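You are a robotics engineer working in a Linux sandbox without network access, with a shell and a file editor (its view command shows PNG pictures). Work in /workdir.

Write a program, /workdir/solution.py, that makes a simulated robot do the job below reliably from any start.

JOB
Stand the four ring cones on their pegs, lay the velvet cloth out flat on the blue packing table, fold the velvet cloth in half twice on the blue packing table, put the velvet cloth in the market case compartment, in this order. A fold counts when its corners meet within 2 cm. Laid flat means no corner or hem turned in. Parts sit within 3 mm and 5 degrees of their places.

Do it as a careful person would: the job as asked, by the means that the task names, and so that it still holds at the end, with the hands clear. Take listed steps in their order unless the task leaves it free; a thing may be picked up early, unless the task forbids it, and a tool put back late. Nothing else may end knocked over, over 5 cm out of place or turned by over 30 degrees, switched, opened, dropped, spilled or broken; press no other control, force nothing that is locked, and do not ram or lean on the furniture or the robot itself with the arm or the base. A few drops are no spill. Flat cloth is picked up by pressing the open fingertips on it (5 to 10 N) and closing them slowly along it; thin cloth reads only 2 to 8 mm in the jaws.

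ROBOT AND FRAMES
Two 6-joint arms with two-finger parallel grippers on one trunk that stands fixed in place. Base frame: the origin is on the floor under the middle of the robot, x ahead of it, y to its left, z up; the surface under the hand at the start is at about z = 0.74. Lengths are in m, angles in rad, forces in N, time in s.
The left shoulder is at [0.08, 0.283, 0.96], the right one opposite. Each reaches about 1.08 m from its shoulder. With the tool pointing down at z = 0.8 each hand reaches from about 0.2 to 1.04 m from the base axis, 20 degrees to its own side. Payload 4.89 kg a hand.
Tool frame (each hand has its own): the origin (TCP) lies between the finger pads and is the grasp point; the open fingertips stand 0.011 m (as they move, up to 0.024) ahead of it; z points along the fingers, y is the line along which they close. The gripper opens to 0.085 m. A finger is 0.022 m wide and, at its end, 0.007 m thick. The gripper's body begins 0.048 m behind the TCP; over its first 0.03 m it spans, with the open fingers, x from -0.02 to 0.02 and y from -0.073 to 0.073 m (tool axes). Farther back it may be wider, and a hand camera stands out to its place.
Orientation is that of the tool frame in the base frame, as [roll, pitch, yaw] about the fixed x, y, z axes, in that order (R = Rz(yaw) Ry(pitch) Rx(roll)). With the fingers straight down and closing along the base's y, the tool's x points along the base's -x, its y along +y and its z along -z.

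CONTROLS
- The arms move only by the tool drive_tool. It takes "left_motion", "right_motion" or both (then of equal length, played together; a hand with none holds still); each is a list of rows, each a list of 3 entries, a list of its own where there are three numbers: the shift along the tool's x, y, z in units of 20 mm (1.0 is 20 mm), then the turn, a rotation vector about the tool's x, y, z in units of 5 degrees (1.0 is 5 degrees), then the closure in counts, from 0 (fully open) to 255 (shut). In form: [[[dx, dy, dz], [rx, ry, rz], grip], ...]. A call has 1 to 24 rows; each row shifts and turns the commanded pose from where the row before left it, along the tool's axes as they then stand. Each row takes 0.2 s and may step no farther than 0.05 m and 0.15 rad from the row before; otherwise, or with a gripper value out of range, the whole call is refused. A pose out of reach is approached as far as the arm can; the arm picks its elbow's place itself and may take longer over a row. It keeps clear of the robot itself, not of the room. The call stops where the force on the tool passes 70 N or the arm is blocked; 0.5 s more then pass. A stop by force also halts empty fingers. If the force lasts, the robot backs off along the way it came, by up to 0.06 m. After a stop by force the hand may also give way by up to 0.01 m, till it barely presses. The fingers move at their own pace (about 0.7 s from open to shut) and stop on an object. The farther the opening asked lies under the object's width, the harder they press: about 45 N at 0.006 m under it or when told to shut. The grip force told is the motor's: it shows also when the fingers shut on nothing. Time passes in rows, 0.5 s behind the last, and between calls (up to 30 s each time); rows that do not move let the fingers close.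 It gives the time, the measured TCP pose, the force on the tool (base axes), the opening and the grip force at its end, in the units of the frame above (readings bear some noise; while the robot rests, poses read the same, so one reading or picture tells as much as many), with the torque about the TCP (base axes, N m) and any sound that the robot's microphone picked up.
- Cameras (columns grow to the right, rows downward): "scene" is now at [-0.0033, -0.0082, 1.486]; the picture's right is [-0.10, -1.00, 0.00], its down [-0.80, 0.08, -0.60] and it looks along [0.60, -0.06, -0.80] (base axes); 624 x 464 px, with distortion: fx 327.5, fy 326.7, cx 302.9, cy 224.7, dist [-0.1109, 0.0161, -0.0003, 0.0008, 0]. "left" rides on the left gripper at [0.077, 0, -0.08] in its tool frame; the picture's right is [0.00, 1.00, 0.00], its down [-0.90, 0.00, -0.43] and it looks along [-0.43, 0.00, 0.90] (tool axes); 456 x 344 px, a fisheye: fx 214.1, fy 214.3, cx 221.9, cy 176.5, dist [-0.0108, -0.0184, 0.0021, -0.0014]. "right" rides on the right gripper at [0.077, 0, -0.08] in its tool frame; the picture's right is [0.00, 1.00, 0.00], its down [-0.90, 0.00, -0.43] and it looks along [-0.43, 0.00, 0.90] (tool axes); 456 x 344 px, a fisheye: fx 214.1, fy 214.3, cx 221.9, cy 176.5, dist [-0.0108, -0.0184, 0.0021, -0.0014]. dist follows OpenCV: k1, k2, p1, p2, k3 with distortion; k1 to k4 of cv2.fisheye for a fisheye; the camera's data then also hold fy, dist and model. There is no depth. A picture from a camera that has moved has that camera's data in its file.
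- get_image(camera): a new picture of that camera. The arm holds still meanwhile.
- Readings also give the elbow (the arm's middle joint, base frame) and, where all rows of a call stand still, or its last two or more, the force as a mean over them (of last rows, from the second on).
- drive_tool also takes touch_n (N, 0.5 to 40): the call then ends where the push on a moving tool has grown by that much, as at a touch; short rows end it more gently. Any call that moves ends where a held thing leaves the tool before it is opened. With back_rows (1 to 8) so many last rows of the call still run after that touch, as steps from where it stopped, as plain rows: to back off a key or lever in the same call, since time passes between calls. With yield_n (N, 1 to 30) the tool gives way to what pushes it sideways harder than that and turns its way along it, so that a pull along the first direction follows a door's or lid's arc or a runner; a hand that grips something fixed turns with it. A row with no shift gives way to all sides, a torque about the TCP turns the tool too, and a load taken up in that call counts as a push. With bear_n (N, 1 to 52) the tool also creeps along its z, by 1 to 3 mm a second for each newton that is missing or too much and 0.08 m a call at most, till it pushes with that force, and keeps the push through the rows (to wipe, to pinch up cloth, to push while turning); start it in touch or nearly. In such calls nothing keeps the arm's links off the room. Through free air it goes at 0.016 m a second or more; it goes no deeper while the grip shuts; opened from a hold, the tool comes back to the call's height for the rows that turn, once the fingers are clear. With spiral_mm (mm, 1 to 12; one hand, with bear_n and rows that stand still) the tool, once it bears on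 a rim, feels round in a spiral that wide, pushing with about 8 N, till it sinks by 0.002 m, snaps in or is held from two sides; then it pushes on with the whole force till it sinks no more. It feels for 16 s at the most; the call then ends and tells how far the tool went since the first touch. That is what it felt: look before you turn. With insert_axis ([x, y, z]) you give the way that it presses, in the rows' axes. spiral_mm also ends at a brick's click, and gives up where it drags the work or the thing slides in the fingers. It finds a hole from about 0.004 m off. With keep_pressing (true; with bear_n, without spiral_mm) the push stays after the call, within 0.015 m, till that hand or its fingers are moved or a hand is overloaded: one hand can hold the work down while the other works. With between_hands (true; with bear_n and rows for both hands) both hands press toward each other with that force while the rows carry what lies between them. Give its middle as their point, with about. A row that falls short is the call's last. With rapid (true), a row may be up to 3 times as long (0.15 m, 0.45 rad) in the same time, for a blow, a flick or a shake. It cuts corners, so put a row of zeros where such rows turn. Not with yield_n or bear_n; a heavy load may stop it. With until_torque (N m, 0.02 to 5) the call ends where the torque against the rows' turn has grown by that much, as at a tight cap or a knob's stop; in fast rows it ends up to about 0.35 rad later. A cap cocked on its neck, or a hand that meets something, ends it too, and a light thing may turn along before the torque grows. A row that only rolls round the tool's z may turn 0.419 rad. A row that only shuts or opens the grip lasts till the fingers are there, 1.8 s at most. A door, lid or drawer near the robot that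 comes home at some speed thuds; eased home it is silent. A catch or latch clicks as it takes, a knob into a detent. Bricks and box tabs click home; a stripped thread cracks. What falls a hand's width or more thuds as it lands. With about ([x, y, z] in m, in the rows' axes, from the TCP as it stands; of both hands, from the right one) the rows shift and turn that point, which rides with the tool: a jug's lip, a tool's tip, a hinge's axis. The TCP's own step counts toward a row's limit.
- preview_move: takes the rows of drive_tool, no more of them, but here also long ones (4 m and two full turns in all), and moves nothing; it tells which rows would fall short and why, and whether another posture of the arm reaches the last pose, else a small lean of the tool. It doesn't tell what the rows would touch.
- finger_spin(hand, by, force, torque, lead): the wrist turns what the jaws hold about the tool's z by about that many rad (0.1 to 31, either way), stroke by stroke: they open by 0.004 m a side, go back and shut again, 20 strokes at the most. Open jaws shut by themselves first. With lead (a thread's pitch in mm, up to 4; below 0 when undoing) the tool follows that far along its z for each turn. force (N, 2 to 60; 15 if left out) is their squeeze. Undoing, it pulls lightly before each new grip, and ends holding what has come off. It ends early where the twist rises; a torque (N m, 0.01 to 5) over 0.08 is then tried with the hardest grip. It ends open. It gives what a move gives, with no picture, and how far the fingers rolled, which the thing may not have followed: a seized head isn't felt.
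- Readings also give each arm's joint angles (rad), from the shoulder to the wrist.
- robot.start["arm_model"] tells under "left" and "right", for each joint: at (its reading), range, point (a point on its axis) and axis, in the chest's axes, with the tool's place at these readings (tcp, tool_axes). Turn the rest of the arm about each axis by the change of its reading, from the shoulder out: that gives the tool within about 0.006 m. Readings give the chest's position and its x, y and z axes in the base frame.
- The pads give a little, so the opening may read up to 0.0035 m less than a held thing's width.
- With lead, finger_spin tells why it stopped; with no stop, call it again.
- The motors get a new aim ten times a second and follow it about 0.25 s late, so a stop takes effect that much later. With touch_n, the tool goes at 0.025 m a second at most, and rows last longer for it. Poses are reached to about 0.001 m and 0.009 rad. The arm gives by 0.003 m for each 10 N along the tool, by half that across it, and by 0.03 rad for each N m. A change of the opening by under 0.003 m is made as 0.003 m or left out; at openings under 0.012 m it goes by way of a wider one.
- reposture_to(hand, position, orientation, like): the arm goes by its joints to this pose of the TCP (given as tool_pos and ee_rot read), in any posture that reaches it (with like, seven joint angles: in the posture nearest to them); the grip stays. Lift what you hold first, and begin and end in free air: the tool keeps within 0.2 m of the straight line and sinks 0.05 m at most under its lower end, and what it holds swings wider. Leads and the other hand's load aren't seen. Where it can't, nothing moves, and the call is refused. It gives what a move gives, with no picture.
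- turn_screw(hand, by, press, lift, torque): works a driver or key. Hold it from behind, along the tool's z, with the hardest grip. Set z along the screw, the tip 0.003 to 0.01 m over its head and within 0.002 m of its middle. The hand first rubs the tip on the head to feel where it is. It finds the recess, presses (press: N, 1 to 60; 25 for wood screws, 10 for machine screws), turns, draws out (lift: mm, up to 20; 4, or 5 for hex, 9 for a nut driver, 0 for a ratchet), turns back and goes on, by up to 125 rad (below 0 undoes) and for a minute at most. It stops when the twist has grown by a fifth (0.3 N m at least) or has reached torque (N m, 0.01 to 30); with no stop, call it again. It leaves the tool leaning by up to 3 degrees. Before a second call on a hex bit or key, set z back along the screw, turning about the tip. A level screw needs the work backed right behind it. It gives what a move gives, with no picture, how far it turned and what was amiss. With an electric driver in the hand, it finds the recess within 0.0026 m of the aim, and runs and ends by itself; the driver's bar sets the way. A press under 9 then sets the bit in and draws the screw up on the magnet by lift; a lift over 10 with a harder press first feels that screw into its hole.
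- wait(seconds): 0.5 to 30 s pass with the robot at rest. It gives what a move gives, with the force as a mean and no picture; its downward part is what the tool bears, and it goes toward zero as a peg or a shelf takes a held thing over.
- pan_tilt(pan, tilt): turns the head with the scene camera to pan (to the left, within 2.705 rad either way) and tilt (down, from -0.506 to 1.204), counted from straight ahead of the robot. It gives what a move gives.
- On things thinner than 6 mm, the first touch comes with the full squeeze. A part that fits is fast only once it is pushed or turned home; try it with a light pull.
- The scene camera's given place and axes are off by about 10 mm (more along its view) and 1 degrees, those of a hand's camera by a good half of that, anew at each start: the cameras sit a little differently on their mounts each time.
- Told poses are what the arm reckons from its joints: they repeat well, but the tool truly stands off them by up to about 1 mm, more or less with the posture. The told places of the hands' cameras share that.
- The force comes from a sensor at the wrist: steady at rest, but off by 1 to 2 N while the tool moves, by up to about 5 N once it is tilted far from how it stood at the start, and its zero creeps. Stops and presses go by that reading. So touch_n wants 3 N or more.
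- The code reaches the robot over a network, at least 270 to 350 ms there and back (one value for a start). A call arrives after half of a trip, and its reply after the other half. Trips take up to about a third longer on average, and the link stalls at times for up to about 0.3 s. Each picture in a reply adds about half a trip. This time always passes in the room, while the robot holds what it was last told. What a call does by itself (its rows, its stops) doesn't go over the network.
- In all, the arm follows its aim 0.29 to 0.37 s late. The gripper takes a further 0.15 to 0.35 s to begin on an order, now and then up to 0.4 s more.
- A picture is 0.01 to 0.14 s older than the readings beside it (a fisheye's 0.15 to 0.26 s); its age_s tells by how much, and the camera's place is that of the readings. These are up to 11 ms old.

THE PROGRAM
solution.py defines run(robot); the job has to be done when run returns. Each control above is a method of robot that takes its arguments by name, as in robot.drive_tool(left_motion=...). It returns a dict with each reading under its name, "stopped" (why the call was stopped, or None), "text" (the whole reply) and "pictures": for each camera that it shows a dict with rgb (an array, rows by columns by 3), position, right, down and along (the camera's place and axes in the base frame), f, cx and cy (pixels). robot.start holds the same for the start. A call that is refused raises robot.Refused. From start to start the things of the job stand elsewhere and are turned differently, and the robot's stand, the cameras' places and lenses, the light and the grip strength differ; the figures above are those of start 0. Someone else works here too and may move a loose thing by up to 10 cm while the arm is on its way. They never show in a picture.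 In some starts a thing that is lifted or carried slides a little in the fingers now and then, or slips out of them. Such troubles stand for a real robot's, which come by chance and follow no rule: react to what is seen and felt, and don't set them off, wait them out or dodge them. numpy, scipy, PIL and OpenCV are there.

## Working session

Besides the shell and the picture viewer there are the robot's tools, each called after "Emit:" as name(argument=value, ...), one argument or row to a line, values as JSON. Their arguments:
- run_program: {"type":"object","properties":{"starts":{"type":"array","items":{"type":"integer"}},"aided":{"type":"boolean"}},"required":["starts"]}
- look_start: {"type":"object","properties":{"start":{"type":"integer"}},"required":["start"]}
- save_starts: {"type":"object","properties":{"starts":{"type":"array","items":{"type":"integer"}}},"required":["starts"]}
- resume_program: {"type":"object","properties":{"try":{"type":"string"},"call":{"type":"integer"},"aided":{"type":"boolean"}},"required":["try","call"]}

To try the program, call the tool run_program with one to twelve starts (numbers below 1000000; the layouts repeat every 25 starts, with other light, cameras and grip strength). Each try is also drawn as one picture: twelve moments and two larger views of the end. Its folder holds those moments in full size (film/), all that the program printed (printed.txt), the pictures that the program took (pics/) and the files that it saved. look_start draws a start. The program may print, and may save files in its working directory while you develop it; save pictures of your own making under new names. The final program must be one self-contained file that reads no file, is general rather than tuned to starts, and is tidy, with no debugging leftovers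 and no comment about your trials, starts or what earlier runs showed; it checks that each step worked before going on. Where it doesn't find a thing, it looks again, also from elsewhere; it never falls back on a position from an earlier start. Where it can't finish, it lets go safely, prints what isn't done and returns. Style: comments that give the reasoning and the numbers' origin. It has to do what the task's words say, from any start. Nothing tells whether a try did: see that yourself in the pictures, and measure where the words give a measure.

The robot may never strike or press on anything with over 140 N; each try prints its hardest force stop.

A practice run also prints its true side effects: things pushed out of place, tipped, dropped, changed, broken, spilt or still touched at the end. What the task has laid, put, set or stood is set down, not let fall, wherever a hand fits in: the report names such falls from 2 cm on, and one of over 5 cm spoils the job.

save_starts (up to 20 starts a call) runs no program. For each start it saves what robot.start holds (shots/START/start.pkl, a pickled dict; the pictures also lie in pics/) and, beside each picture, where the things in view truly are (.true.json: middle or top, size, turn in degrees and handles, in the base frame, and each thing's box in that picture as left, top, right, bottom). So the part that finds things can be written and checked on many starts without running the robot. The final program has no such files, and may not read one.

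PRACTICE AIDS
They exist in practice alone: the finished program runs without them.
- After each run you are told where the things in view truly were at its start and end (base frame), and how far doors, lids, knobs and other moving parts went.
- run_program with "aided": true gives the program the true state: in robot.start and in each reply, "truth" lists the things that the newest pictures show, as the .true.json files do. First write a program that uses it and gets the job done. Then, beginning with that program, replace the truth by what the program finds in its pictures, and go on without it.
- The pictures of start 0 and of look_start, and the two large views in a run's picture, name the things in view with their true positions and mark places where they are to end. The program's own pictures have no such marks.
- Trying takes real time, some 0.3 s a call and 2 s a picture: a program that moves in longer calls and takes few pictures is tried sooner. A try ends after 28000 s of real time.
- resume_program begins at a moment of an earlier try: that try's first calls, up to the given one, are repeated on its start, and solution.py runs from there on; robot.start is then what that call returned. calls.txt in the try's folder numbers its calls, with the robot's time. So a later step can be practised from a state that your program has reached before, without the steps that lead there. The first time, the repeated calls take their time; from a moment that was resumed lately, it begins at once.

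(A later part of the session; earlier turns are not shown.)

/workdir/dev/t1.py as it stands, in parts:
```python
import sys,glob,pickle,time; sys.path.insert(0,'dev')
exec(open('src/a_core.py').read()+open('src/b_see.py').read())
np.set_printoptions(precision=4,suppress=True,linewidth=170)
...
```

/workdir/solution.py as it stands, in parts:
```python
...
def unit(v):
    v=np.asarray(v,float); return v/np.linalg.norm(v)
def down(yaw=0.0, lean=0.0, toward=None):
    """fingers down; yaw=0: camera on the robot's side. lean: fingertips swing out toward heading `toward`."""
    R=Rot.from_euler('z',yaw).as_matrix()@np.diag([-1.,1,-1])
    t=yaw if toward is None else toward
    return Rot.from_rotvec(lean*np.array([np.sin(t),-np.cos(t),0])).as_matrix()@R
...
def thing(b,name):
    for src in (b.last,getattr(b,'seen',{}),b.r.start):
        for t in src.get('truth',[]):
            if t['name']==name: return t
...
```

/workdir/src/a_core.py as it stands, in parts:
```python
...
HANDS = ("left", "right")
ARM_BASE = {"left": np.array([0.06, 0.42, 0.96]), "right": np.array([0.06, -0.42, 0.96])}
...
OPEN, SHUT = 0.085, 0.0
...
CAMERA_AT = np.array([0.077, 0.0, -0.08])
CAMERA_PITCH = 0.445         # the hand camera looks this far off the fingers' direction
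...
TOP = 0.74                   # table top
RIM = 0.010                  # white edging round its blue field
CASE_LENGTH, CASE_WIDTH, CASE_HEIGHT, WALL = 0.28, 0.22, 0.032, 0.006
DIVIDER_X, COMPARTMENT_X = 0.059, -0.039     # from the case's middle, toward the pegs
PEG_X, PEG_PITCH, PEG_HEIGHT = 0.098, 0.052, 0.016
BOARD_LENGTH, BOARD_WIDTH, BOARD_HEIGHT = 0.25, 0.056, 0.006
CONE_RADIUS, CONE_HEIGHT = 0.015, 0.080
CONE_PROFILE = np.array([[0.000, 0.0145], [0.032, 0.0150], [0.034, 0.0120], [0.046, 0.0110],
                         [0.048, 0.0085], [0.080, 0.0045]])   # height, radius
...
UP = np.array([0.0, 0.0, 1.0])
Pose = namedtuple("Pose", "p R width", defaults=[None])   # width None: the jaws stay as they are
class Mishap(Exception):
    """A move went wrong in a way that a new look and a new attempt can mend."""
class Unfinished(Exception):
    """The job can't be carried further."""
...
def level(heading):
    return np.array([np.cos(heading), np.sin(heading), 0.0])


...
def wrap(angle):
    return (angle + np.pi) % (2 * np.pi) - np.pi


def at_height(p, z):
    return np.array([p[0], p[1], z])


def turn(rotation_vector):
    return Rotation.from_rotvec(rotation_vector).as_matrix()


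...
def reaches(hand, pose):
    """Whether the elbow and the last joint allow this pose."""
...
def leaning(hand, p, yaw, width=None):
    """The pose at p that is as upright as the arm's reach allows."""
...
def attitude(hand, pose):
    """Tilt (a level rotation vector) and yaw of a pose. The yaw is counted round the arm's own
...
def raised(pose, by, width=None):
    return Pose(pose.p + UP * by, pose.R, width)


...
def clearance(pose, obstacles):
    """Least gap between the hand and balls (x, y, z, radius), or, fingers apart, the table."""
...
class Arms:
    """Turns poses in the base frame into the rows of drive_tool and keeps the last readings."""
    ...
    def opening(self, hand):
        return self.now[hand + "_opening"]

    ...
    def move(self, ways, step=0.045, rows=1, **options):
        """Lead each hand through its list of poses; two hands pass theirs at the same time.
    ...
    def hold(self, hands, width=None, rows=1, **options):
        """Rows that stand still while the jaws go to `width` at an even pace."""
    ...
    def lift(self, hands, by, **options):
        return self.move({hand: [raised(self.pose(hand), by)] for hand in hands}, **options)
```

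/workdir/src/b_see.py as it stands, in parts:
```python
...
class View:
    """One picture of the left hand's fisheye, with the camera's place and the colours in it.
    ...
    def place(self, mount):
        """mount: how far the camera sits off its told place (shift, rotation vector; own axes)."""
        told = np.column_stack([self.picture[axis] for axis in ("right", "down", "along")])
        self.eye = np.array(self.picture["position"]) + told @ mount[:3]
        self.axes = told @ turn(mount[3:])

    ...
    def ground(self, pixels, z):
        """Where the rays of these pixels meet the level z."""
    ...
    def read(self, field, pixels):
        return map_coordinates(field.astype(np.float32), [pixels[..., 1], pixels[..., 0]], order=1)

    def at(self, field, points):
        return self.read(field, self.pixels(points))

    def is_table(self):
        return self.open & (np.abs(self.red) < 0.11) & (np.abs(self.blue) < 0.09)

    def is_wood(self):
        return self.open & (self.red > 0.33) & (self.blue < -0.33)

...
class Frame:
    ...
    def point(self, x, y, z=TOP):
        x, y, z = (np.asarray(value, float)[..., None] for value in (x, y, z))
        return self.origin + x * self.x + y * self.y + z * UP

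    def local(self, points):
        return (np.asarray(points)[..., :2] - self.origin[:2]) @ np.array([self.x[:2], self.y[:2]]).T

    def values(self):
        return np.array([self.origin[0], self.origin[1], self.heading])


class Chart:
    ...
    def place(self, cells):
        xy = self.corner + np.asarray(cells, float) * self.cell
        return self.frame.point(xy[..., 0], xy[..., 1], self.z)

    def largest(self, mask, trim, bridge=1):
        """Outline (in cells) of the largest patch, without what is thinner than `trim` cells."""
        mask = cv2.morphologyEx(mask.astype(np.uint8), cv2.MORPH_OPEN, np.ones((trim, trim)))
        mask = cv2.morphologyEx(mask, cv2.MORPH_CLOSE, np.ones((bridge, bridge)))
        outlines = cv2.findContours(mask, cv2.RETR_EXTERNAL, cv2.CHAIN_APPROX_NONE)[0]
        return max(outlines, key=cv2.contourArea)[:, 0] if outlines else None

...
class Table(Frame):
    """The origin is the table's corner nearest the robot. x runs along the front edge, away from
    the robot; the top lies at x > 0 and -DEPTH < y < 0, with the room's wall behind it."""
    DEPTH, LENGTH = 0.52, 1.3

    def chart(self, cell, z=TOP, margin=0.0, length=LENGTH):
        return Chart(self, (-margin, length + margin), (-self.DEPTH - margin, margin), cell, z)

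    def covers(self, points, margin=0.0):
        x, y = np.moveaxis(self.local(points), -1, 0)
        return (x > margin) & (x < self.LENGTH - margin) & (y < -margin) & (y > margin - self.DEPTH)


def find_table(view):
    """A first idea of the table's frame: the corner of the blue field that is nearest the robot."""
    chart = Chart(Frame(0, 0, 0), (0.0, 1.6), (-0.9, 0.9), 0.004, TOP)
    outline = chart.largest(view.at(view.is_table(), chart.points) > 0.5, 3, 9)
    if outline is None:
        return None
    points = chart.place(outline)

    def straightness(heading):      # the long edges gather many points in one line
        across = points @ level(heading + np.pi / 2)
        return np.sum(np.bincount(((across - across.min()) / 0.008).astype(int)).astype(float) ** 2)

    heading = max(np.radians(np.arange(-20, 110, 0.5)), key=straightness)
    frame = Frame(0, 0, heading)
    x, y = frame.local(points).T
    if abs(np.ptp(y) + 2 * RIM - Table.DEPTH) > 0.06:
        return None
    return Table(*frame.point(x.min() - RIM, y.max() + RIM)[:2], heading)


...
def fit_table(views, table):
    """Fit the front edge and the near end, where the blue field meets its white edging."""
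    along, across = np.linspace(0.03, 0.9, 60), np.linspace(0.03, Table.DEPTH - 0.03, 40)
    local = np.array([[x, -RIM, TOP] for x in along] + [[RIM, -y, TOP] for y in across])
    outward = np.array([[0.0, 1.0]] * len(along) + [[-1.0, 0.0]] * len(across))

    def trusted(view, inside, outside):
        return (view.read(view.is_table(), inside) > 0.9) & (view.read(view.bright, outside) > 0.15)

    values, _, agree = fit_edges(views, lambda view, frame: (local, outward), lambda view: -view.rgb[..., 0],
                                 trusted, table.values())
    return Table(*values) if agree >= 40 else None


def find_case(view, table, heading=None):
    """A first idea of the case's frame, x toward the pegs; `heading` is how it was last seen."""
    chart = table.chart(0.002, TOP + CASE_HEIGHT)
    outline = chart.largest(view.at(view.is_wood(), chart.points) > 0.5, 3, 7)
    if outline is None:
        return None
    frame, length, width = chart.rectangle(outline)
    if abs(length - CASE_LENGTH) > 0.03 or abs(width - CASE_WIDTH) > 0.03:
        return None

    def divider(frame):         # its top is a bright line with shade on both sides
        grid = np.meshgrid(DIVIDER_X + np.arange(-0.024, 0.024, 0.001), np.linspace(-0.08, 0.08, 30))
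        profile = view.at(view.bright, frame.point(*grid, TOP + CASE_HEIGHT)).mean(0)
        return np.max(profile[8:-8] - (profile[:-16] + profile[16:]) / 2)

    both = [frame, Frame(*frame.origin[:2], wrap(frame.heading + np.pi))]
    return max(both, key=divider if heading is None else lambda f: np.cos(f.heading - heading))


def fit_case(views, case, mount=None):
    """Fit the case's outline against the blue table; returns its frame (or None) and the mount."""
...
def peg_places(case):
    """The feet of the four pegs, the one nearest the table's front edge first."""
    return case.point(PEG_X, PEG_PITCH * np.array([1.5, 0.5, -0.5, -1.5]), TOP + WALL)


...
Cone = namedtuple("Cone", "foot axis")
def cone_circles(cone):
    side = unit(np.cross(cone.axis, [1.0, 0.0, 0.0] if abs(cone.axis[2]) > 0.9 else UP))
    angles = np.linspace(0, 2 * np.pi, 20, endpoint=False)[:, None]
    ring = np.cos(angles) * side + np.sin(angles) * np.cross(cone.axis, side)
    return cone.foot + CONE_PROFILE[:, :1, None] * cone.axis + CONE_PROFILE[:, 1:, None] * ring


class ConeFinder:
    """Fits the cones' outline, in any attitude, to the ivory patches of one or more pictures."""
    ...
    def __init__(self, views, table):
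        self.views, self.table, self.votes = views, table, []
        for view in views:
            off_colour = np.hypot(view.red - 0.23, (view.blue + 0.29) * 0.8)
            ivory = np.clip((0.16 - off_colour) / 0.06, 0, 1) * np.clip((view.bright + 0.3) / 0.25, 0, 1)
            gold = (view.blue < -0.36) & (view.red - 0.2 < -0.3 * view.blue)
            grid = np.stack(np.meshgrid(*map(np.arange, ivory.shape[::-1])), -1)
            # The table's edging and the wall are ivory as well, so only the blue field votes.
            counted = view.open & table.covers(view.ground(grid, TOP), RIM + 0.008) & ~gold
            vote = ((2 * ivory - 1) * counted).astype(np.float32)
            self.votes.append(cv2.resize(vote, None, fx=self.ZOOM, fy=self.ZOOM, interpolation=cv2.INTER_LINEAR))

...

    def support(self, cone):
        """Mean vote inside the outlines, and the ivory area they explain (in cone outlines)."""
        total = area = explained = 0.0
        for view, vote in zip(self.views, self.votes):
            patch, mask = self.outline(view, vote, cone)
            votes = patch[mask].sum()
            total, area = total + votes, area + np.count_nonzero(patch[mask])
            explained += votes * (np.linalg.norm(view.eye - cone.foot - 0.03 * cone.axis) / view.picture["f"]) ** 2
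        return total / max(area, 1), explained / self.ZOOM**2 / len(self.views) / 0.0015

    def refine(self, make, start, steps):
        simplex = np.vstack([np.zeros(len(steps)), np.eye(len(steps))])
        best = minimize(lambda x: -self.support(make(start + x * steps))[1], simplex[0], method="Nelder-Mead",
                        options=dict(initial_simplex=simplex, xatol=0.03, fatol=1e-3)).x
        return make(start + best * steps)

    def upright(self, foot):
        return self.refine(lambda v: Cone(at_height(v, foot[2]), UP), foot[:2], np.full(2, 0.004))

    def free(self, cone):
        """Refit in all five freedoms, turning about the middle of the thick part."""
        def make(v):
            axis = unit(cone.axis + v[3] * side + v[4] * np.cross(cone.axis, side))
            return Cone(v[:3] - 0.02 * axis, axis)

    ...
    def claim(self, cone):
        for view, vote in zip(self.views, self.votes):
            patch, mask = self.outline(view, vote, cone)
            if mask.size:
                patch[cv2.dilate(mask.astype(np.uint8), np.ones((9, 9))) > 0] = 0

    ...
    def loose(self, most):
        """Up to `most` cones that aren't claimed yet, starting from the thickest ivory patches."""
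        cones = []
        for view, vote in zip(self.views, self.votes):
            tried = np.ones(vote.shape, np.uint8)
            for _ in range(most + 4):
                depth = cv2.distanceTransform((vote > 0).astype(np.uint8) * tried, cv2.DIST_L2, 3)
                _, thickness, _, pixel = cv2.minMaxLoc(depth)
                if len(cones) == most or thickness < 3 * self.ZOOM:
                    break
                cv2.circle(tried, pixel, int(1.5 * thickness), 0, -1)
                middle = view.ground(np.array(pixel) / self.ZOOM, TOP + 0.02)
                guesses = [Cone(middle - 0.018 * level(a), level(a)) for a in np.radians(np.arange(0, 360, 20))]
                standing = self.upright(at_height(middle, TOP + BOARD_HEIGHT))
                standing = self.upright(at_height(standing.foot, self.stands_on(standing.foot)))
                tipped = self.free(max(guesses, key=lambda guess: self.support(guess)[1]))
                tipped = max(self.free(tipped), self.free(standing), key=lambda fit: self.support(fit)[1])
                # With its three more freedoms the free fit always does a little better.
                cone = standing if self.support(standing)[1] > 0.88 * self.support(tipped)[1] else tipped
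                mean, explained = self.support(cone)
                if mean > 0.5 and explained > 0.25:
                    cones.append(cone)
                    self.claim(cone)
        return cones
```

View /workdir/view/a.png

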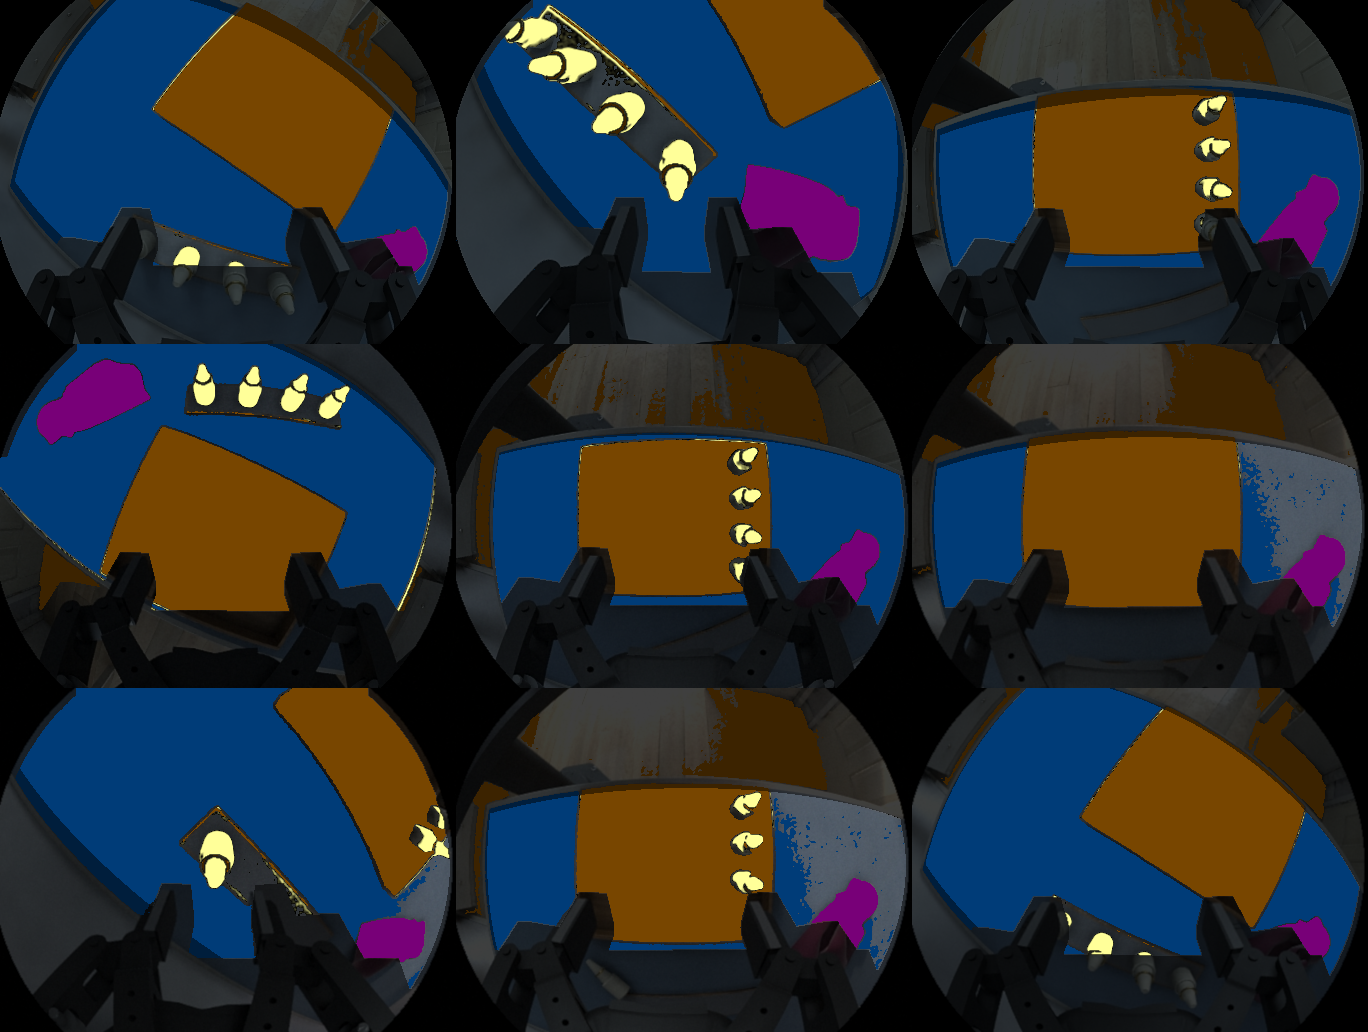

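```bash
cd /workdir; python3 - <<'E'
s=open('src/b_see.py').read()
s=s.replace("""        return self.open & (np.abs(self.red) < 0.11) & (np.abs(self.blue) < 0.09)
""","""        paler = np.clip(self.bright, 0, 0.3) / 3        # the top's sheen washes its blue out
        return self.open & (np.abs(self.red) < 0.1 + paler) & (np.abs(self.blue) < 0.08 + paler / 2)
""")
s=s.replace('''    """The origin is the table's corner nearest the robot. x runs along the front edge, away from
    the robot; the top lies at x > 0 and -DEPTH < y < 0, with the room's wall behind it."""''','''    """The origin is the blue field's corner nearest the robot. x runs along the front edge, away
    from the robot; the field lies at x > 0 and -DEPTH < y < 0, with the room's wall behind it."""''')
s=s.replace("abs(np.ptp(y) + 2 * RIM - Table.DEPTH)","abs(np.ptp(y) - Table.DEPTH)").replace("frame.point(x.min() - RIM, y.max() + RIM)","frame.point(x.min(), y.max())")
s=s.replace("[[x, -RIM, TOP] for x in along] + [[RIM, -y, TOP] for y in across]","[[x, 0.0, TOP] for x in along] + [[0.0, -y, TOP] for y in across]")
s=s.replace("""    def is_table(self):""","""    def shows(self, table, margin):
        \"\"\"The pixels whose rays end on the table, at least `margin` inside its blue field.\"\"\"
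        grid = np.stack(np.meshgrid(*map(np.arange, self.open.shape[::-1])), -1)
        return self.open & table.covers(self.ground(grid, TOP), margin)

    def is_table(self):""")
s=s.replace("""    outline = chart.largest(view.at(view.is_wood(), chart.points) > 0.5, 3, 7)
""","""    wood = view.is_wood() & view.shows(table, -RIM)        # the floor is wooden too
    outline = chart.largest(view.at(wood, chart.points) > 0.5, 3, 7)
""")
old=s[s.index("            off_colour = np.hypot"):s.index("            self.votes.append")]
s=s.replace(old,"""            # Ivory is yellower than the board and the table's sheen, and less red than the wood.
            ivory = (np.clip((-0.15 - view.blue) / 0.06, 0, 1) * np.clip((0.41 - view.red) / 0.08, 0, 1)
                     * np.clip((view.red - 0.05) / 0.1, 0, 1))
            gold = (view.blue < -0.4) & (view.red - 0.2 < -0.3 * view.blue)
            # The table's edging and the wall are ivory as well, so only the blue field votes.
            vote = ((2 * ivory - 1) * (view.shows(table, 0.008) & ~gold)).astype(np.float32)
""")
old=s[s.index("    def support(self, cone):"):s.index("    def upright(self, foot):")]
s=s.replace(old,'''    def support(self, cone):
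        """Mean vote inside the outlines, and the ivory that they cover (cm2 in a picture)."""
        total = area = covered = 0.0
        for view, vote in zip(self.views, self.votes):
            patch, mask = self.outline(view, vote, cone)
            total, area = total + patch[mask].sum(), area + np.count_nonzero(patch[mask])
            covered += patch[mask].sum() * (100 * (view.eye[2] - TOP) / view.picture["f"] / self.ZOOM) ** 2
        return total / max(area, 1), covered / len(self.views)

    def refine(self, make, start, steps):
        def cost(x):
            cone = make(start + x * steps)
            sunk = max(0.0, TOP - cone_circles(cone)[..., 2].min())
            return 500 * sunk - self.support(cone)[1]

        simplex = np.vstack([np.zeros(len(steps)), np.eye(len(steps))])
        best = minimize(cost, simplex[0], method="Nelder-Mead",
                        options=dict(initial_simplex=simplex, xatol=0.03, fatol=0.01)).x
        return make(start + best * steps)

''')
s=s.replace("""                mean, explained = self.support(cone)
                if mean > 0.5 and explained > 0.25:""","""                mean, covered = self.support(cone)
                if mean > 0.5 and covered > 3:      # from straight above a cone covers 7 cm2""")
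open('src/b_see.py','w').write(s)
E
cat > src/c_job.py <<'E'


# ---------------------------------------------------------------- the job
class Bench:
    """What is known of the table and the case, and the moves that all steps share."""
    TRAVEL_Z = 0.95          # fingertips 0.1 above the cones' tips
    # Out of the left arm's way, over the right arm's own column and well off the wall.
    PARKED = Pose(np.array([0.28, -0.27, 1.05]), down(np.pi / 4), OPEN)

    def __init__(self, robot):
        self.robot, self.arms = robot, Arms(robot)
        self.mount = np.zeros(6)
        self.table = self.case = None

    def travel(self, hand, *way):
        """Go to the first pose from above, over everything that stands on the table, and on."""
        here, goal = self.arms.pose(hand), way[0]
        approach = []
        if np.linalg.norm((goal.p - here.p)[:2]) > 0.03 or goal.R[:, 0] @ here.R[:, 0] < 0.9:
            approach = [self.overhead(hand, pose) for pose in (here, goal) if pose.p[2] < self.TRAVEL_Z]
        self.arms.move({hand: approach + list(way)}, step=0.05)

    def overhead(self, hand, pose):
        """The pose at travelling height, drawn toward the shoulder as far as reach demands."""
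        inward = unit(at_height(ARM_BASE[hand] - pose.p, 0))
        for back in np.arange(0, 0.2, 0.01):
            above = pose._replace(p=at_height(pose.p + back * inward, self.TRAVEL_Z))
            if reaches(hand, above):
                break
        return above

    def park_right(self):
        self.travel("right", self.PARKED)

    def picture(self):
        hand = self.arms.pose("left")._replace(width=self.arms.opening("left"))
        return View(self.robot.get_image(camera="left")["pictures"]["left"], hand, self.mount)

    def look(self, eye, yaw, pitch=0.0, width=OPEN):
        """A picture from `eye`, straight down or pitched toward `yaw`. The hand hides what lies
        more than some 15 degrees toward `yaw`, so the eye belongs on that side of a thing."""
        inward = unit(at_height(ARM_BASE["left"] - eye, 0))
        for back in np.arange(0, 0.4, 0.01):
            for twist in (0.0, -0.2, -0.4):
                R = down(yaw + twist, pitch - CAMERA_PITCH)
                pose = Pose(eye + back * inward - R @ CAMERA_AT, R, width)
                if reaches("left", pose):
                    self.travel("left", pose)
                    return self.picture()
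        raise Mishap("no place to look from")

    def look_from_front(self, x, y, height, width=OPEN):
        return self.look(self.table.point(x, y, TOP + height), self.table.heading + np.pi / 2, width=width)

    def set_up(self):
        """Find the table and the case, and learn how the camera really sits on the hand."""
        self.park_right()
        # From 0.45 m up the fisheye takes in about 1.2 m of the room ahead of the robot.
        for x, y, yaw in ((0.55, 0.2, 2.3), (0.6, 0.1, -0.5), (0.45, 0.4, 1.5), (0.5, -0.05, 0.5)):
            view = self.look(np.array([x, y, TOP + 0.45]), yaw)
            self.table = find_table(view)
            case = self.table and find_case(view, self.table)
            if case and self.calibrate(view, case):
                return
        raise Unfinished("the table and the case weren't found")

    def calibrate(self, overview, case):
        """Views from opposite sides, near and far, upright and pitched tell a shift of the camera
        from a turn of it, and both from the case's own place."""
        views = [overview]
        for side, offset, height, pitch in ((np.pi / 2, 0.07, 0.25, 0.0), (0.0, -0.05, 0.22, CAMERA_PITCH),
                                            (-np.pi / 2, -0.03, 0.2, CAMERA_PITCH), (-np.pi / 2, 0.07, 0.3, 0.0)):
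            yaw = case.heading + side
            views.append(self.look(case.point(0, 0, TOP + height) + offset * level(yaw), yaw, pitch))
        case, mount = fit_case(views, case, np.zeros(6))
        if case is None:
            return False
        self.case, self.mount = case, mount
        self.table = fit_table(views, self.table)
        return self.table is not None

    def find_case_again(self, width=OPEN):
        """Measure the case anew, since it is loose; returns the picture."""
        x = self.table.local(self.case.origin)[0]
        for shift, height in ((0.03, 0.3), (0.0, 0.42), (-0.15, 0.42), (0.15, 0.42)):
            view = self.look_from_front(x + shift, -0.03, height, width)
            case = find_case(view, self.table, self.case.heading)
            case = case and fit_case([view], case)[0]
            if case:
                self.case = case
                return view
        raise Unfinished("the case wasn't found again")

    def obstacles(self, cones=()):
        """The case's walls, the given cones and the room's wall, as balls (x, y, z, radius)."""
        long, short = np.linspace(-0.137, 0.137, 56), np.linspace(-0.107, 0.107, 44)
        z = TOP + CASE_HEIGHT - WALL / 2
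        walls = ([self.case.point(long, np.full(56, y), z) for y in (short[0], short[-1])]
                 + [self.case.point(np.full(44, x), short, z) for x in (long[0], DIVIDER_X, long[-1])])
        balls = [np.c_[points, np.full(len(points), WALL / 2)] for points in walls]
        heights = np.linspace(0.008, CONE_HEIGHT - 0.004, 10)
        for cone in cones:
            balls.append(np.c_[cone.foot + heights[:, None] * cone.axis, np.interp(heights, *CONE_PROFILE.T) + 0.001])
        x, z = np.meshgrid(np.arange(0, 1.0, 0.04), TOP + np.arange(0, 0.4, 0.04))
        balls.append(np.c_[self.table.point(x.ravel(), -Table.DEPTH - 0.1, z.ravel()), np.full(x.size, 0.09)])
        return np.vstack(balls)

    def free_hands(self):
        """After a mishap: open both hands where they are and draw them up."""
        for action in (lambda: self.arms.hold(HANDS, OPEN * 0.6),
                       lambda: self.arms.move({h: [self.overhead(h, self.arms.pose(h))] for h in HANDS
                                               if self.arms.pose(h).p[2] < self.TRAVEL_Z} or {"left": [self.arms.pose("left")]}),
                       self.park_right):
            for _ in range(3):      # a loss from the fingers stops the next call as well
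                try:
                    action()
                    break
                except Mishap:
                    continue


class ConeWork:
    """Step one: the four cones onto the pegs."""
    GRIP_HEIGHT = 0.036      # pads on the thick part, and the tip just short of the palm
    APPROACH_WIDTH = 0.046   # 8 mm to spare on each side; the bay between its walls is 72 mm wide
    SLIDE = 0.022            # what a cone may slide down in the jaws and still be held

    def __init__(self, bench):
        self.bench, self.arms = bench, bench.arms

    def run(self):
        for _ in range(16):
            try:
                filled, empty, loose = self.survey()
                if not empty:
                    return
                standing = [cone for cone in loose if cone.axis[2] > 0.99]
                if standing:
                    self.put_on_peg(standing, empty[0], filled + loose)
                else:
                    self.stand_up(loose[0], filled + loose)
            except Mishap as mishap:
                print("cones, trying again:", mishap)
                self.set_down()
                self.bench.free_hands()
        raise Unfinished("not all cones are on their pegs")

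    def survey(self):
        """The cones that sit on pegs, the empty pegs, and the cones found elsewhere."""
        bench = self.bench
        views = [bench.find_case_again()]
        x = bench.table.local(bench.case.origin)[0]
        finder = ConeFinder(views, bench.table)
        pegs = peg_places(bench.case)
        seated = [finder.seated(peg) for peg in pegs]
        filled = [Cone(peg, UP) for peg, taken in zip(pegs, seated) if taken]
        empty = [peg for peg, taken in zip(pegs, seated) if not taken]
        if not empty:
            return filled, empty, []
        for places in ([(x, -0.3)], [(x - 0.25, -0.1), (x - 0.25, -0.3)], [(x + 0.3, -0.05), (x + 0.25, -0.25)]):
            views += [bench.look_from_front(*place, 0.3) for place in places]
            finder = ConeFinder(views[-2:], bench.table)
            for cone in filled:
                finder.claim(cone)
            loose = finder.loose(len(empty))
            if loose:
                return filled, empty, loose
        raise Mishap("a cone wasn't found")

    def grips(self, cone, others):
        """Upright grips round a standing cone, each with the room it has on its way down."""
        obstacles = self.bench.obstacles([other for other in others if other is not cone])
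        for yaw in np.radians(np.arange(0, 360, 10)):
            pose = Pose(cone.foot + UP * self.GRIP_HEIGHT, down(yaw), self.APPROACH_WIDTH)
            try:
                pose = leaning("left", pose.p + UP * 0.03, yaw, pose.width)._replace(p=pose.p)
            except Mishap:
                continue
            lean = np.arccos(min(1.0, -pose.R[2, 2]))
            # More than 12 mm of room is of no use; then prefer no lean and little turning.
            room = min(0.012, *(clearance(raised(pose, up), obstacles) for up in (0.0, 0.03)))
            yield room - 0.03 * lean + 0.001 * np.cos(yaw - self.bench.case.heading - np.pi / 2), pose

    def put_on_peg(self, standing, peg, cones):
        bench, arms = self.bench, self.arms
        # The cone next to the bay's end of the row leaves the others out of its way.
        cone = max(standing, key=lambda cone: cone.foot @ bench.case.x)
        others = [other for other in cones if other is not cone]
        grip = max(self.grips(cone, cones), key=lambda option: option[0], default=(0, None))[1]
        if grip is None:
            raise Unfinished("a cone is out of reach")
        bench.travel("left", bench.overhead("left", grip)._replace(width=grip.width))
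        finder = ConeFinder([bench.picture()], bench.table)
        near = finder.upright(cone.foot)
        if np.linalg.norm(near.foot - cone.foot) > 0.01 or finder.support(near)[0] < 0.6:
            raise Mishap("the cone is no longer where it was")
        grip = grip._replace(p=near.foot + UP * self.GRIP_HEIGHT)
        self.take(grip, 0.07)

        # Low over the case's walls, so that a cone that slips has only a short fall.
        seat = self.seat_pose(peg, grip)
        before = Pose(seat.p - 0.06 * bench.case.x, seat.R)
        route = np.vstack([np.linspace(grip.p, before.p, 40), np.linspace(before.p, seat.p, 10)])
        near_others = any(np.linalg.norm((route - other.foot)[:, :2], axis=1).min() < 0.046 for other in others)
        over = CONE_HEIGHT + BOARD_HEIGHT if near_others else CASE_HEIGHT
        z = TOP + over + self.SLIDE + self.GRIP_HEIGHT
        arms.move({"left": [pose._replace(p=at_height(pose.p, z), width=None) for pose in (grip, before, seat)]
                   + [raised(seat, PEG_HEIGHT + self.SLIDE)]}, step=0.035)
        self.seat(seat)
        arms.hold(["left"], self.APPROACH_WIDTH)
        arms.lift(["left"], 0.075, step=0.03)

    def take(self, grip, above):
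        """Come down on a cone by feel, close, and make sure that its thick part is in the jaws."""
        self.arms.move({"left": [raised(grip, above, grip.width)]})
        if self.arms.move({"left": [grip]}, step=0.01, touch_n=6):
            raise Mishap("the fingers met something beside the cone")
        self.arms.hold(["left"], SHUT)
        if abs(self.arms.opening("left") - 2 * CONE_RADIUS) > 0.004:
            raise Mishap("the jaws didn't close on a cone")

    def seat_pose(self, peg, grip):
        """Jaws across the bay, clear of the neighbours; turning only about the vertical keeps the
        cone upright."""
        yaw = attitude("left", grip)[2]
        options = [Pose(peg + UP * self.GRIP_HEIGHT, turn(UP * (self.bench.case.heading + side - yaw)) @ grip.R)
                   for side in (np.pi / 2, -np.pi / 2)]
        options = [pose for pose in options if reaches("left", raised(pose, 0.11))]
        if not options:
            raise Mishap("the peg is out of reach with this grip")
        return min(options, key=lambda pose: abs(attitude("left", pose)[2] - yaw))

    def seat(self, seat):
        """A cone can only have slid down in the jaws, so at full depth it is surely on its peg."""
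        self.arms.move({"left": [raised(seat, -0.003)]}, step=0.005, touch_n=4)
        if self.arms.pose("left").p[2] > seat.p[2] + 0.006:
            felt = self.arms.hold(["left"], rows=3, bear_n=8, spiral_mm=5)
            if self.arms.pose("left").p[2] > seat.p[2] + 0.006 and "sank" not in (felt or ""):
                raise Mishap("the cone didn't find its peg")

    def set_down(self):
        """If a cone is still in the jaws, stand it in the empty compartment for a fresh grip."""
        bench, arms = self.bench, self.arms
        try:
            if abs(arms.opening("left") - 2 * CONE_RADIUS) > 0.004:
                return
            here = arms.pose("left")
            z = TOP + BOARD_HEIGHT + CONE_HEIGHT + self.SLIDE + self.GRIP_HEIGHT
            spot = Pose(bench.case.point(COMPARTMENT_X, 0, TOP + WALL + self.GRIP_HEIGHT), here.R)
            arms.move({"left": [Pose(at_height(p, z), here.R) for p in (here.p, spot.p)] + [raised(spot, 0.05)]})
            arms.move({"left": [raised(spot, -0.008)]}, step=0.005, touch_n=4)
        except Mishap as mishap:
            print("cones, while setting one down:", mishap)

    def stand_up(self, cone, cones):
        raise Unfinished("lying cone")
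E
cat > src/z_run.py <<'E'


def run(robot):
    bench = Bench(robot)
    bench.set_up()
    ConeWork(bench).run()
E
cat > dev/harness.py <<'E'

# ---- dev harness
import pickle, time, builtins
np.set_printoptions(precision=4, suppress=True, linewidth=200)
class Spy:
    def __init__(s, robot): s.r=robot; s.start=robot.start; s.last=robot.start; s.Refused=robot.Refused; s.n=0; s.calls=0; s.T={}; s.note(robot.start)
    def note(s, r):
        T={}
        for t in r.get('truth') or []: T.setdefault(t['name'],[]).append(t)
        s.T.update(T)
    def get_image(s, **kw):
        r=s.r.get_image(**kw); s.calls+=1; s.note(r)
        pickle.dump((r['pictures'][kw['camera']],{k:v for k,v in r.items() if k!='pictures'},{k:v for k,v in s.last.items() if k!='pictures'},BENCH[0].mount if BENCH else None),open('p%02d.pkl'%s.n,'wb')); s.n+=1
        return r
    def drive_tool(s, **kw):
        s.last=r=s.r.drive_tool(**kw); s.calls+=1; s.note(r)
        extra=[l for l in r['text'].split('\n') if not l.startswith(('t:','left_','right_','chest','head','left joints','right joints'))]
        log('call',s.calls,'t',r['t'],{k:v for k,v in kw.items() if 'motion' not in k},*[(r[h+'_tool_pos'],r[h+'_opening'],r[h+'_finger_force'],r[h+'_ft_force']) for h in HANDS if h+'_motion' in kw],' | '.join(extra)[:300])
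        return r
    def __getattr__(s,k): return getattr(s.r,k)
BENCH=[]; SPY=[]; LOG=open('log.txt','w')
def log(*a): builtins.print(*a,file=LOG,flush=True)
def print(*a): log('##',*a); builtins.print(*[str(x)[:110] for x in a])
def wrap_after(cls,name,fn):
    old=getattr(cls,name)
    def new(self,*a,**k):
        r=old(self,*a,**k)
        try: fn(self,r,*a)
        except Exception as e: log('hook',name,repr(e))
        return r
    setattr(cls,name,new)
wrap_after(Bench,'__init__',lambda s,r,*a:BENCH.append(s))
def _case(b,r,*a):
    t=SPY[0].T.get('market case'); log('## case',b.case.values(),'table',b.table.values(),'mount',b.mount,'pic',SPY[0].n)
    if t: log('## case err',(b.case.origin[:2]-t[0]['centre'][:2])*1000,round(np.degrees(wrap(b.case.heading-np.pi))-t[0]['yaw'],1))
wrap_after(Bench,'calibrate',_case); wrap_after(Bench,'find_case_again',_case)
def _cerr(c):
    t=SPY[0].T.get('ring cone')
    if not t: return np.round(c.foot,3).tolist(),np.round(c.axis,2).tolist()
    m=c.foot+0.04*c.axis; q=min(t,key=lambda x:np.linalg.norm(m-x['centre'])); return np.round((m-q['centre'])*1000,1).tolist(),round(np.degrees(np.arccos(c.axis[2]))),q['tilt']
wrap_after(ConeWork,'survey',lambda s,r:log('## survey',len(r[0]),[_cerr(c) for c in r[2]],'pic',SPY[0].n))
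wrap_after(ConeWork,'take',lambda s,r,g,*a:log('## take err',_cerr(Cone(g.p-UP*0.036,UP))))
wrap_after(ConeWork,'seat',lambda s,r,g:log('## seat err',(s.arms.pose('left').p-g.p)*1000))
_run=run
def run(robot):
    SPY.append(Spy(robot)); t0=time.time()
    try: (globals().get('dev_run') or _run)(SPY[0])
    finally: log('## real',round(time.time()-t0))
E
cat > dev/build.sh <<'E'
#!/bin/bash
# build.sh [extra files]: dev build with harness; build.sh final: clean build
cd /workdir
if [ "$1" = final ]; then cat src/*.py > solution.py; else cat src/*.py dev/harness.py "$@" > solution.py; fi
python3 -m py_compile solution.py && echo built
E
chmod +x dev/build.sh; dev/build.sh
```

```text
built
```

Emit:
run_program(
  starts=[0,5,17,21],
  aided=true,
)

```text
start 0: the program crashed; ended at 33 s after 16 calls; force stops 0; side effects: none; picture: runs/018_start0/film.png
truly, at the start (base frame, m): market case middle [0.651, 0.161, 0.756], turned -134.0 degrees; ring cone middle [0.792, 0.075, 0.786], turned 134.0 degrees; ring cone middle [0.746, 0.03, 0.786], turned 134.0 degrees; ring cone middle [0.7, -0.015, 0.786], turned 134.0 degrees; ring cone middle [0.655, -0.059, 0.786], turned 134.0 degrees; velvet cloth middle [0.949, 0.301, 0.755], its own corners [[0.97, 0.364, 0.741], [0.883, 0.323, 0.741], [0.879, 0.163, 0.741], [1.029, 0.34, 0.741]], 35% lying open; blue packing table top [0.902, 0.23, 0.74], turned 135.0 degrees; market case compartment top [0.624, 0.133, 0.746], turned -134.0 degrees; grey cone board middle [0.723, 0.008, 0.743], turned -136.0 degrees
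truly, at the end (base frame, m): market case middle [0.651, 0.161, 0.756], turned -134.0 degrees; ring cone middle [0.792, 0.075, 0.786], turned 134.0 degrees; ring cone middle [0.746, 0.03, 0.786], turned 134.0 degrees; ring cone middle [0.7, -0.015, 0.786], turned 134.0 degrees; ring cone middle [0.655, -0.059, 0.786], turned 134.0 degrees; velvet cloth middle [0.949, 0.301, 0.755], its own corners [[0.97, 0.364, 0.741], [0.883, 0.323, 0.741], [0.879, 0.163, 0.741], [1.029, 0.34, 0.741]], 35% lying open; blue packing table top [0.902, 0.23, 0.74], turned 135.0 degrees; market case compartment top [0.624, 0.133, 0.746], turned -134.0 degrees; grey cone board middle [0.723, 0.008, 0.743], turned -136.0 degrees
Traceback (most recent call last):
  File "solution.py", line 931, in run
    try: (globals().get('dev_run') or _run)(SPY[0])
         ~~~~~~~~~~~~~~~~~~~~~~~~~~~~~~~~~~^^^^^^^^
  File "solution.py", line 884, in run
    ConeWork(bench).run()
    ~~~~~~~~~~~~~~~~~~~^^
  File "solution.py", line 761, in run
    self.put_on_peg(standing, empty[0], filled + loose)
    ~~~~~~~~~~~~~~~^^^^^^^^^^^^^^^^^^^^^^^^^^^^^^^^^^^^
  File "solution.py", line 811, in put_on_peg
    grip = max(self.grips(cone, cones), key=lambda option: option[0], default=(0, None))[1]
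           ~~~^^^^^^^^^^^^^^^^^^^^^^^^^^^^^^^^^^^^^^^^^^^^^^^^^^^^^^^^^^^^^^^^^^^^^^^^^^
  File "solution.py", line 803, in grips
    room = min(0.012, *(clearance(raised(pose, up), obstacles) for up in (0.0, 0.03)))
  File "solution.py", line 803, in <genexpr>
    room = min(0.012, *(clearance(raised(pose, up), obstacles) for up in (0.0, 0.03)))
                        ~~~~~~~~~^^^^^^^^^^^^^^^^^^^^^^^^^^^^^
  File "solution.py", line 148, in clearance
    boxes = hand_boxes(pose.width)
  File "solution.py", line 131, in hand_boxes
    tip, boxes = tip_length(width), []
                 ~~~~~~~~~~^^^^^^^
  File "solution.py", line 126, in tip_length
    return TIP_SHUT - (TIP_SHUT - TIP_OPEN) * (width / OPEN) ** 3
                                               ~~~~~~^~~~~~
TypeError: unsupported operand type(s) for /: 'NoneType' and 'float'

start 5: the program crashed; ended at 34 s after 16 calls; force stops 0; side effects: none; picture: runs/018_start5/film.png
truly, at the start (base frame, m): market case middle [0.671, 0.18, 0.756], turned -135.0 degrees; ring cone middle [0.9, 0.088, 0.786], turned 141.0 degrees; ring cone middle [0.859, 0.038, 0.786], turned 141.0 degrees; ring cone middle [0.819, -0.012, 0.786], turned 141.0 degrees; ring cone middle [0.778, -0.061, 0.786], turned 141.0 degrees; velvet cloth middle [0.949, 0.301, 0.755], its own corners [[0.97, 0.364, 0.741], [0.883, 0.323, 0.741], [0.879, 0.163, 0.741], [1.029, 0.34, 0.741]], 35% lying open; blue packing table top [0.902, 0.23, 0.74], turned 135.0 degrees; market case compartment top [0.643, 0.152, 0.746], turned -135.0 degrees; grey cone board middle [0.839, 0.013, 0.743], turned -129.0 degrees
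truly, at the end (base frame, m): market case middle [0.671, 0.18, 0.756], turned -135.0 degrees; ring cone middle [0.9, 0.088, 0.786], turned 141.0 degrees; ring cone middle [0.859, 0.038, 0.786], turned 141.0 degrees; ring cone middle [0.819, -0.012, 0.786], turned 141.0 degrees; ring cone middle [0.778, -0.061, 0.786], turned 141.0 degrees; velvet cloth middle [0.949, 0.301, 0.755], its own corners [[0.97, 0.364, 0.741], [0.883, 0.323, 0.741], [0.879, 0.163, 0.741], [1.029, 0.34, 0.741]], 35% lying open; blue packing table top [0.902, 0.23, 0.74], turned 135.0 degrees; market case compartment top [0.643, 0.152, 0.746], turned -135.0 degrees; grey cone board middle [0.839, 0.013, 0.743], turned -129.0 degrees
Traceback (most recent call last):
  File "solution.py", line 931, in run
    try: (globals().get('dev_run') or _run)(SPY[0])
         ~~~~~~~~~~~~~~~~~~~~~~~~~~~~~~~~~~^^^^^^^^
  File "solution.py", line 884, in run
    ConeWork(bench).run()
    ~~~~~~~~~~~~~~~~~~~^^
  File "solution.py", line 761, in run
    self.put_on_peg(standing, empty[0], filled + loose)
    ~~~~~~~~~~~~~~~^^^^^^^^^^^^^^^^^^^^^^^^^^^^^^^^^^^^
  File "solution.py", line 811, in put_on_peg
    grip = max(self.grips(cone, cones), key=lambda option: option[0], default=(0, None))[1]
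           ~~~^^^^^^^^^^^^^^^^^^^^^^^^^^^^^^^^^^^^^^^^^^^^^^^^^^^^^^^^^^^^^^^^^^^^^^^^^^
  File "solution.py", line 803, in grips
    room = min(0.012, *(clearance(raised(pose, up), obstacles) for up in (0.0, 0.03)))
  File "solution.py", line 803, in <genexpr>
    room = min(0.012, *(clearance(raised(pose, up), obstacles) for up in (0.0, 0.03)))
                        ~~~~~~~~~^^^^^^^^^^^^^^^^^^^^^^^^^^^^^
  File "solution.py", line 148, in clearance
    boxes = hand_boxes(pose.width)
  File "solution.py", line 131, in hand_boxes
    tip, boxes = tip_length(width), []
                 ~~~~~~~~~~^^^^^^^
  File "solution.py", line 126, in tip_length
    return TIP_SHUT - (TIP_SHUT - TIP_OPEN) * (width / OPEN) ** 3
                                               ~~~~~~^~~~~~
TypeError: unsupported operand type(s) for /: 'NoneType' and 'float'

start 17: the program crashed; ended at 33 s after 16 calls; force stops 0; side effects: none; picture: runs/018_start17/film.png
truly, at the start (base frame, m): market case middle [0.627, 0.116, 0.756], turned -134.0 degrees; ring cone middle [0.833, 0.08, 0.786], turned 132.0 degrees; ring cone middle [0.785, 0.037, 0.786], turned 132.0 degrees; ring cone middle [0.737, -0.006, 0.786], turned 132.0 degrees; ring cone middle [0.689, -0.048, 0.786], turned 132.0 degrees; velvet cloth middle [0.949, 0.301, 0.755], its own corners [[0.97, 0.364, 0.741], [0.883, 0.323, 0.741], [0.879, 0.163, 0.741], [1.029, 0.34, 0.741]], 35% lying open; blue packing table top [0.902, 0.23, 0.74], turned 135.0 degrees; market case compartment top [0.6, 0.088, 0.746], turned -134.0 degrees; grey cone board middle [0.761, 0.016, 0.743], turned -138.0 degrees
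truly, at the end (base frame, m): market case middle [0.627, 0.116, 0.756], turned -134.0 degrees; ring cone middle [0.833, 0.08, 0.786], turned 132.0 degrees; ring cone middle [0.785, 0.037, 0.786], turned 132.0 degrees; ring cone middle [0.737, -0.006, 0.786], turned 132.0 degrees; ring cone middle [0.689, -0.048, 0.786], turned 132.0 degrees; velvet cloth middle [0.949, 0.301, 0.755], its own corners [[0.97, 0.364, 0.741], [0.883, 0.323, 0.741], [0.879, 0.163, 0.741], [1.029, 0.34, 0.741]], 35% lying open; blue packing table top [0.902, 0.23, 0.74], turned 135.0 degrees; market case compartment top [0.6, 0.088, 0.746], turned -134.0 degrees; grey cone board middle [0.761, 0.016, 0.743], turned -138.0 degrees
Traceback (most recent call last):
  File "solution.py", line 931, in run
    try: (globals().get('dev_run') or _run)(SPY[0])
         ~~~~~~~~~~~~~~~~~~~~~~~~~~~~~~~~~~^^^^^^^^
  File "solution.py", line 884, in run
    ConeWork(bench).run()
    ~~~~~~~~~~~~~~~~~~~^^
  File "solution.py", line 761, in run
    self.put_on_peg(standing, empty[0], filled + loose)
    ~~~~~~~~~~~~~~~^^^^^^^^^^^^^^^^^^^^^^^^^^^^^^^^^^^^
  File "solution.py", line 811, in put_on_peg
    grip = max(self.grips(cone, cones), key=lambda option: option[0], default=(0, None))[1]
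           ~~~^^^^^^^^^^^^^^^^^^^^^^^^^^^^^^^^^^^^^^^^^^^^^^^^^^^^^^^^^^^^^^^^^^^^^^^^^^
  File "solution.py", line 803, in grips
    room = min(0.012, *(clearance(raised(pose, up), obstacles) for up in (0.0, 0.03)))
  File "solution.py", line 803, in <genexpr>
    room = min(0.012, *(clearance(raised(pose, up), obstacles) for up in (0.0, 0.03)))
                        ~~~~~~~~~^^^^^^^^^^^^^^^^^^^^^^^^^^^^^
  File "solution.py", line 148, in clearance
    boxes = hand_boxes(pose.width)
  File "solution.py", line 131, in hand_boxes
    tip, boxes = tip_length(width), []
                 ~~~~~~~~~~^^^^^^^
  File "solution.py", line 126, in tip_length
    return TIP_SHUT - (TIP_SHUT - TIP_OPEN) * (width / OPEN) ** 3
                                               ~~~~~~^~~~~~
TypeError: unsupported operand type(s) for /: 'NoneType' and 'float'

start 21: the program crashed; ended at 21 s after 9 calls; force stops 0; side effects: none; picture: runs/018_start21/film.png
truly, at the start (base frame, m): market case middle [0.664, 0.152, 0.756], turned -135.0 degrees; ring cone middle [0.881, 0.067, 0.786], turned 159.0 degrees; ring cone middle [0.858, 0.007, 0.786], turned 159.0 degrees; ring cone middle [0.835, -0.053, 0.786], turned 159.0 degrees; ring cone middle [0.812, -0.113, 0.786], turned 159.0 degrees; velvet cloth middle [0.949, 0.301, 0.755], its own corners [[0.97, 0.364, 0.741], [0.883, 0.323, 0.741], [0.879, 0.163, 0.741], [1.029, 0.34, 0.741]], 35% lying open; blue packing table top [0.902, 0.23, 0.74], turned 135.0 degrees; market case compartment top [0.636, 0.125, 0.746], turned -135.0 degrees; grey cone board middle [0.846, -0.023, 0.743], turned -111.0 degrees
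truly, at the end (base frame, m): market case middle [0.664, 0.152, 0.756], turned -135.0 degrees; ring cone middle [0.881, 0.067, 0.786], turned 159.0 degrees; ring cone middle [0.858, 0.007, 0.786], turned 159.0 degrees; ring cone middle [0.835, -0.053, 0.786], turned 159.0 degrees; ring cone middle [0.812, -0.113, 0.786], turned 159.0 degrees; velvet cloth middle [0.949, 0.301, 0.755], its own corners [[0.97, 0.364, 0.741], [0.883, 0.323, 0.741], [0.879, 0.163, 0.741], [1.029, 0.34, 0.741]], 35% lying open; blue packing table top [0.902, 0.23, 0.74], turned 135.0 degrees; market case compartment top [0.636, 0.125, 0.746], turned -135.0 degrees
Traceback (most recent call last):
  File "solution.py", line 931, in run
    try: (globals().get('dev_run') or _run)(SPY[0])
         ~~~~~~~~~~~~~~~~~~~~~~~~~~~~~~~~~~^^^^^^^^
  File "solution.py", line 883, in run
    bench.set_up()
    ~~~~~~~~~~~~^^
  File "solution.py", line 687, in set_up
    raise Unfinished("the table and the case weren't found")
<run_path>.Unfinished: the table and the case weren't found
```

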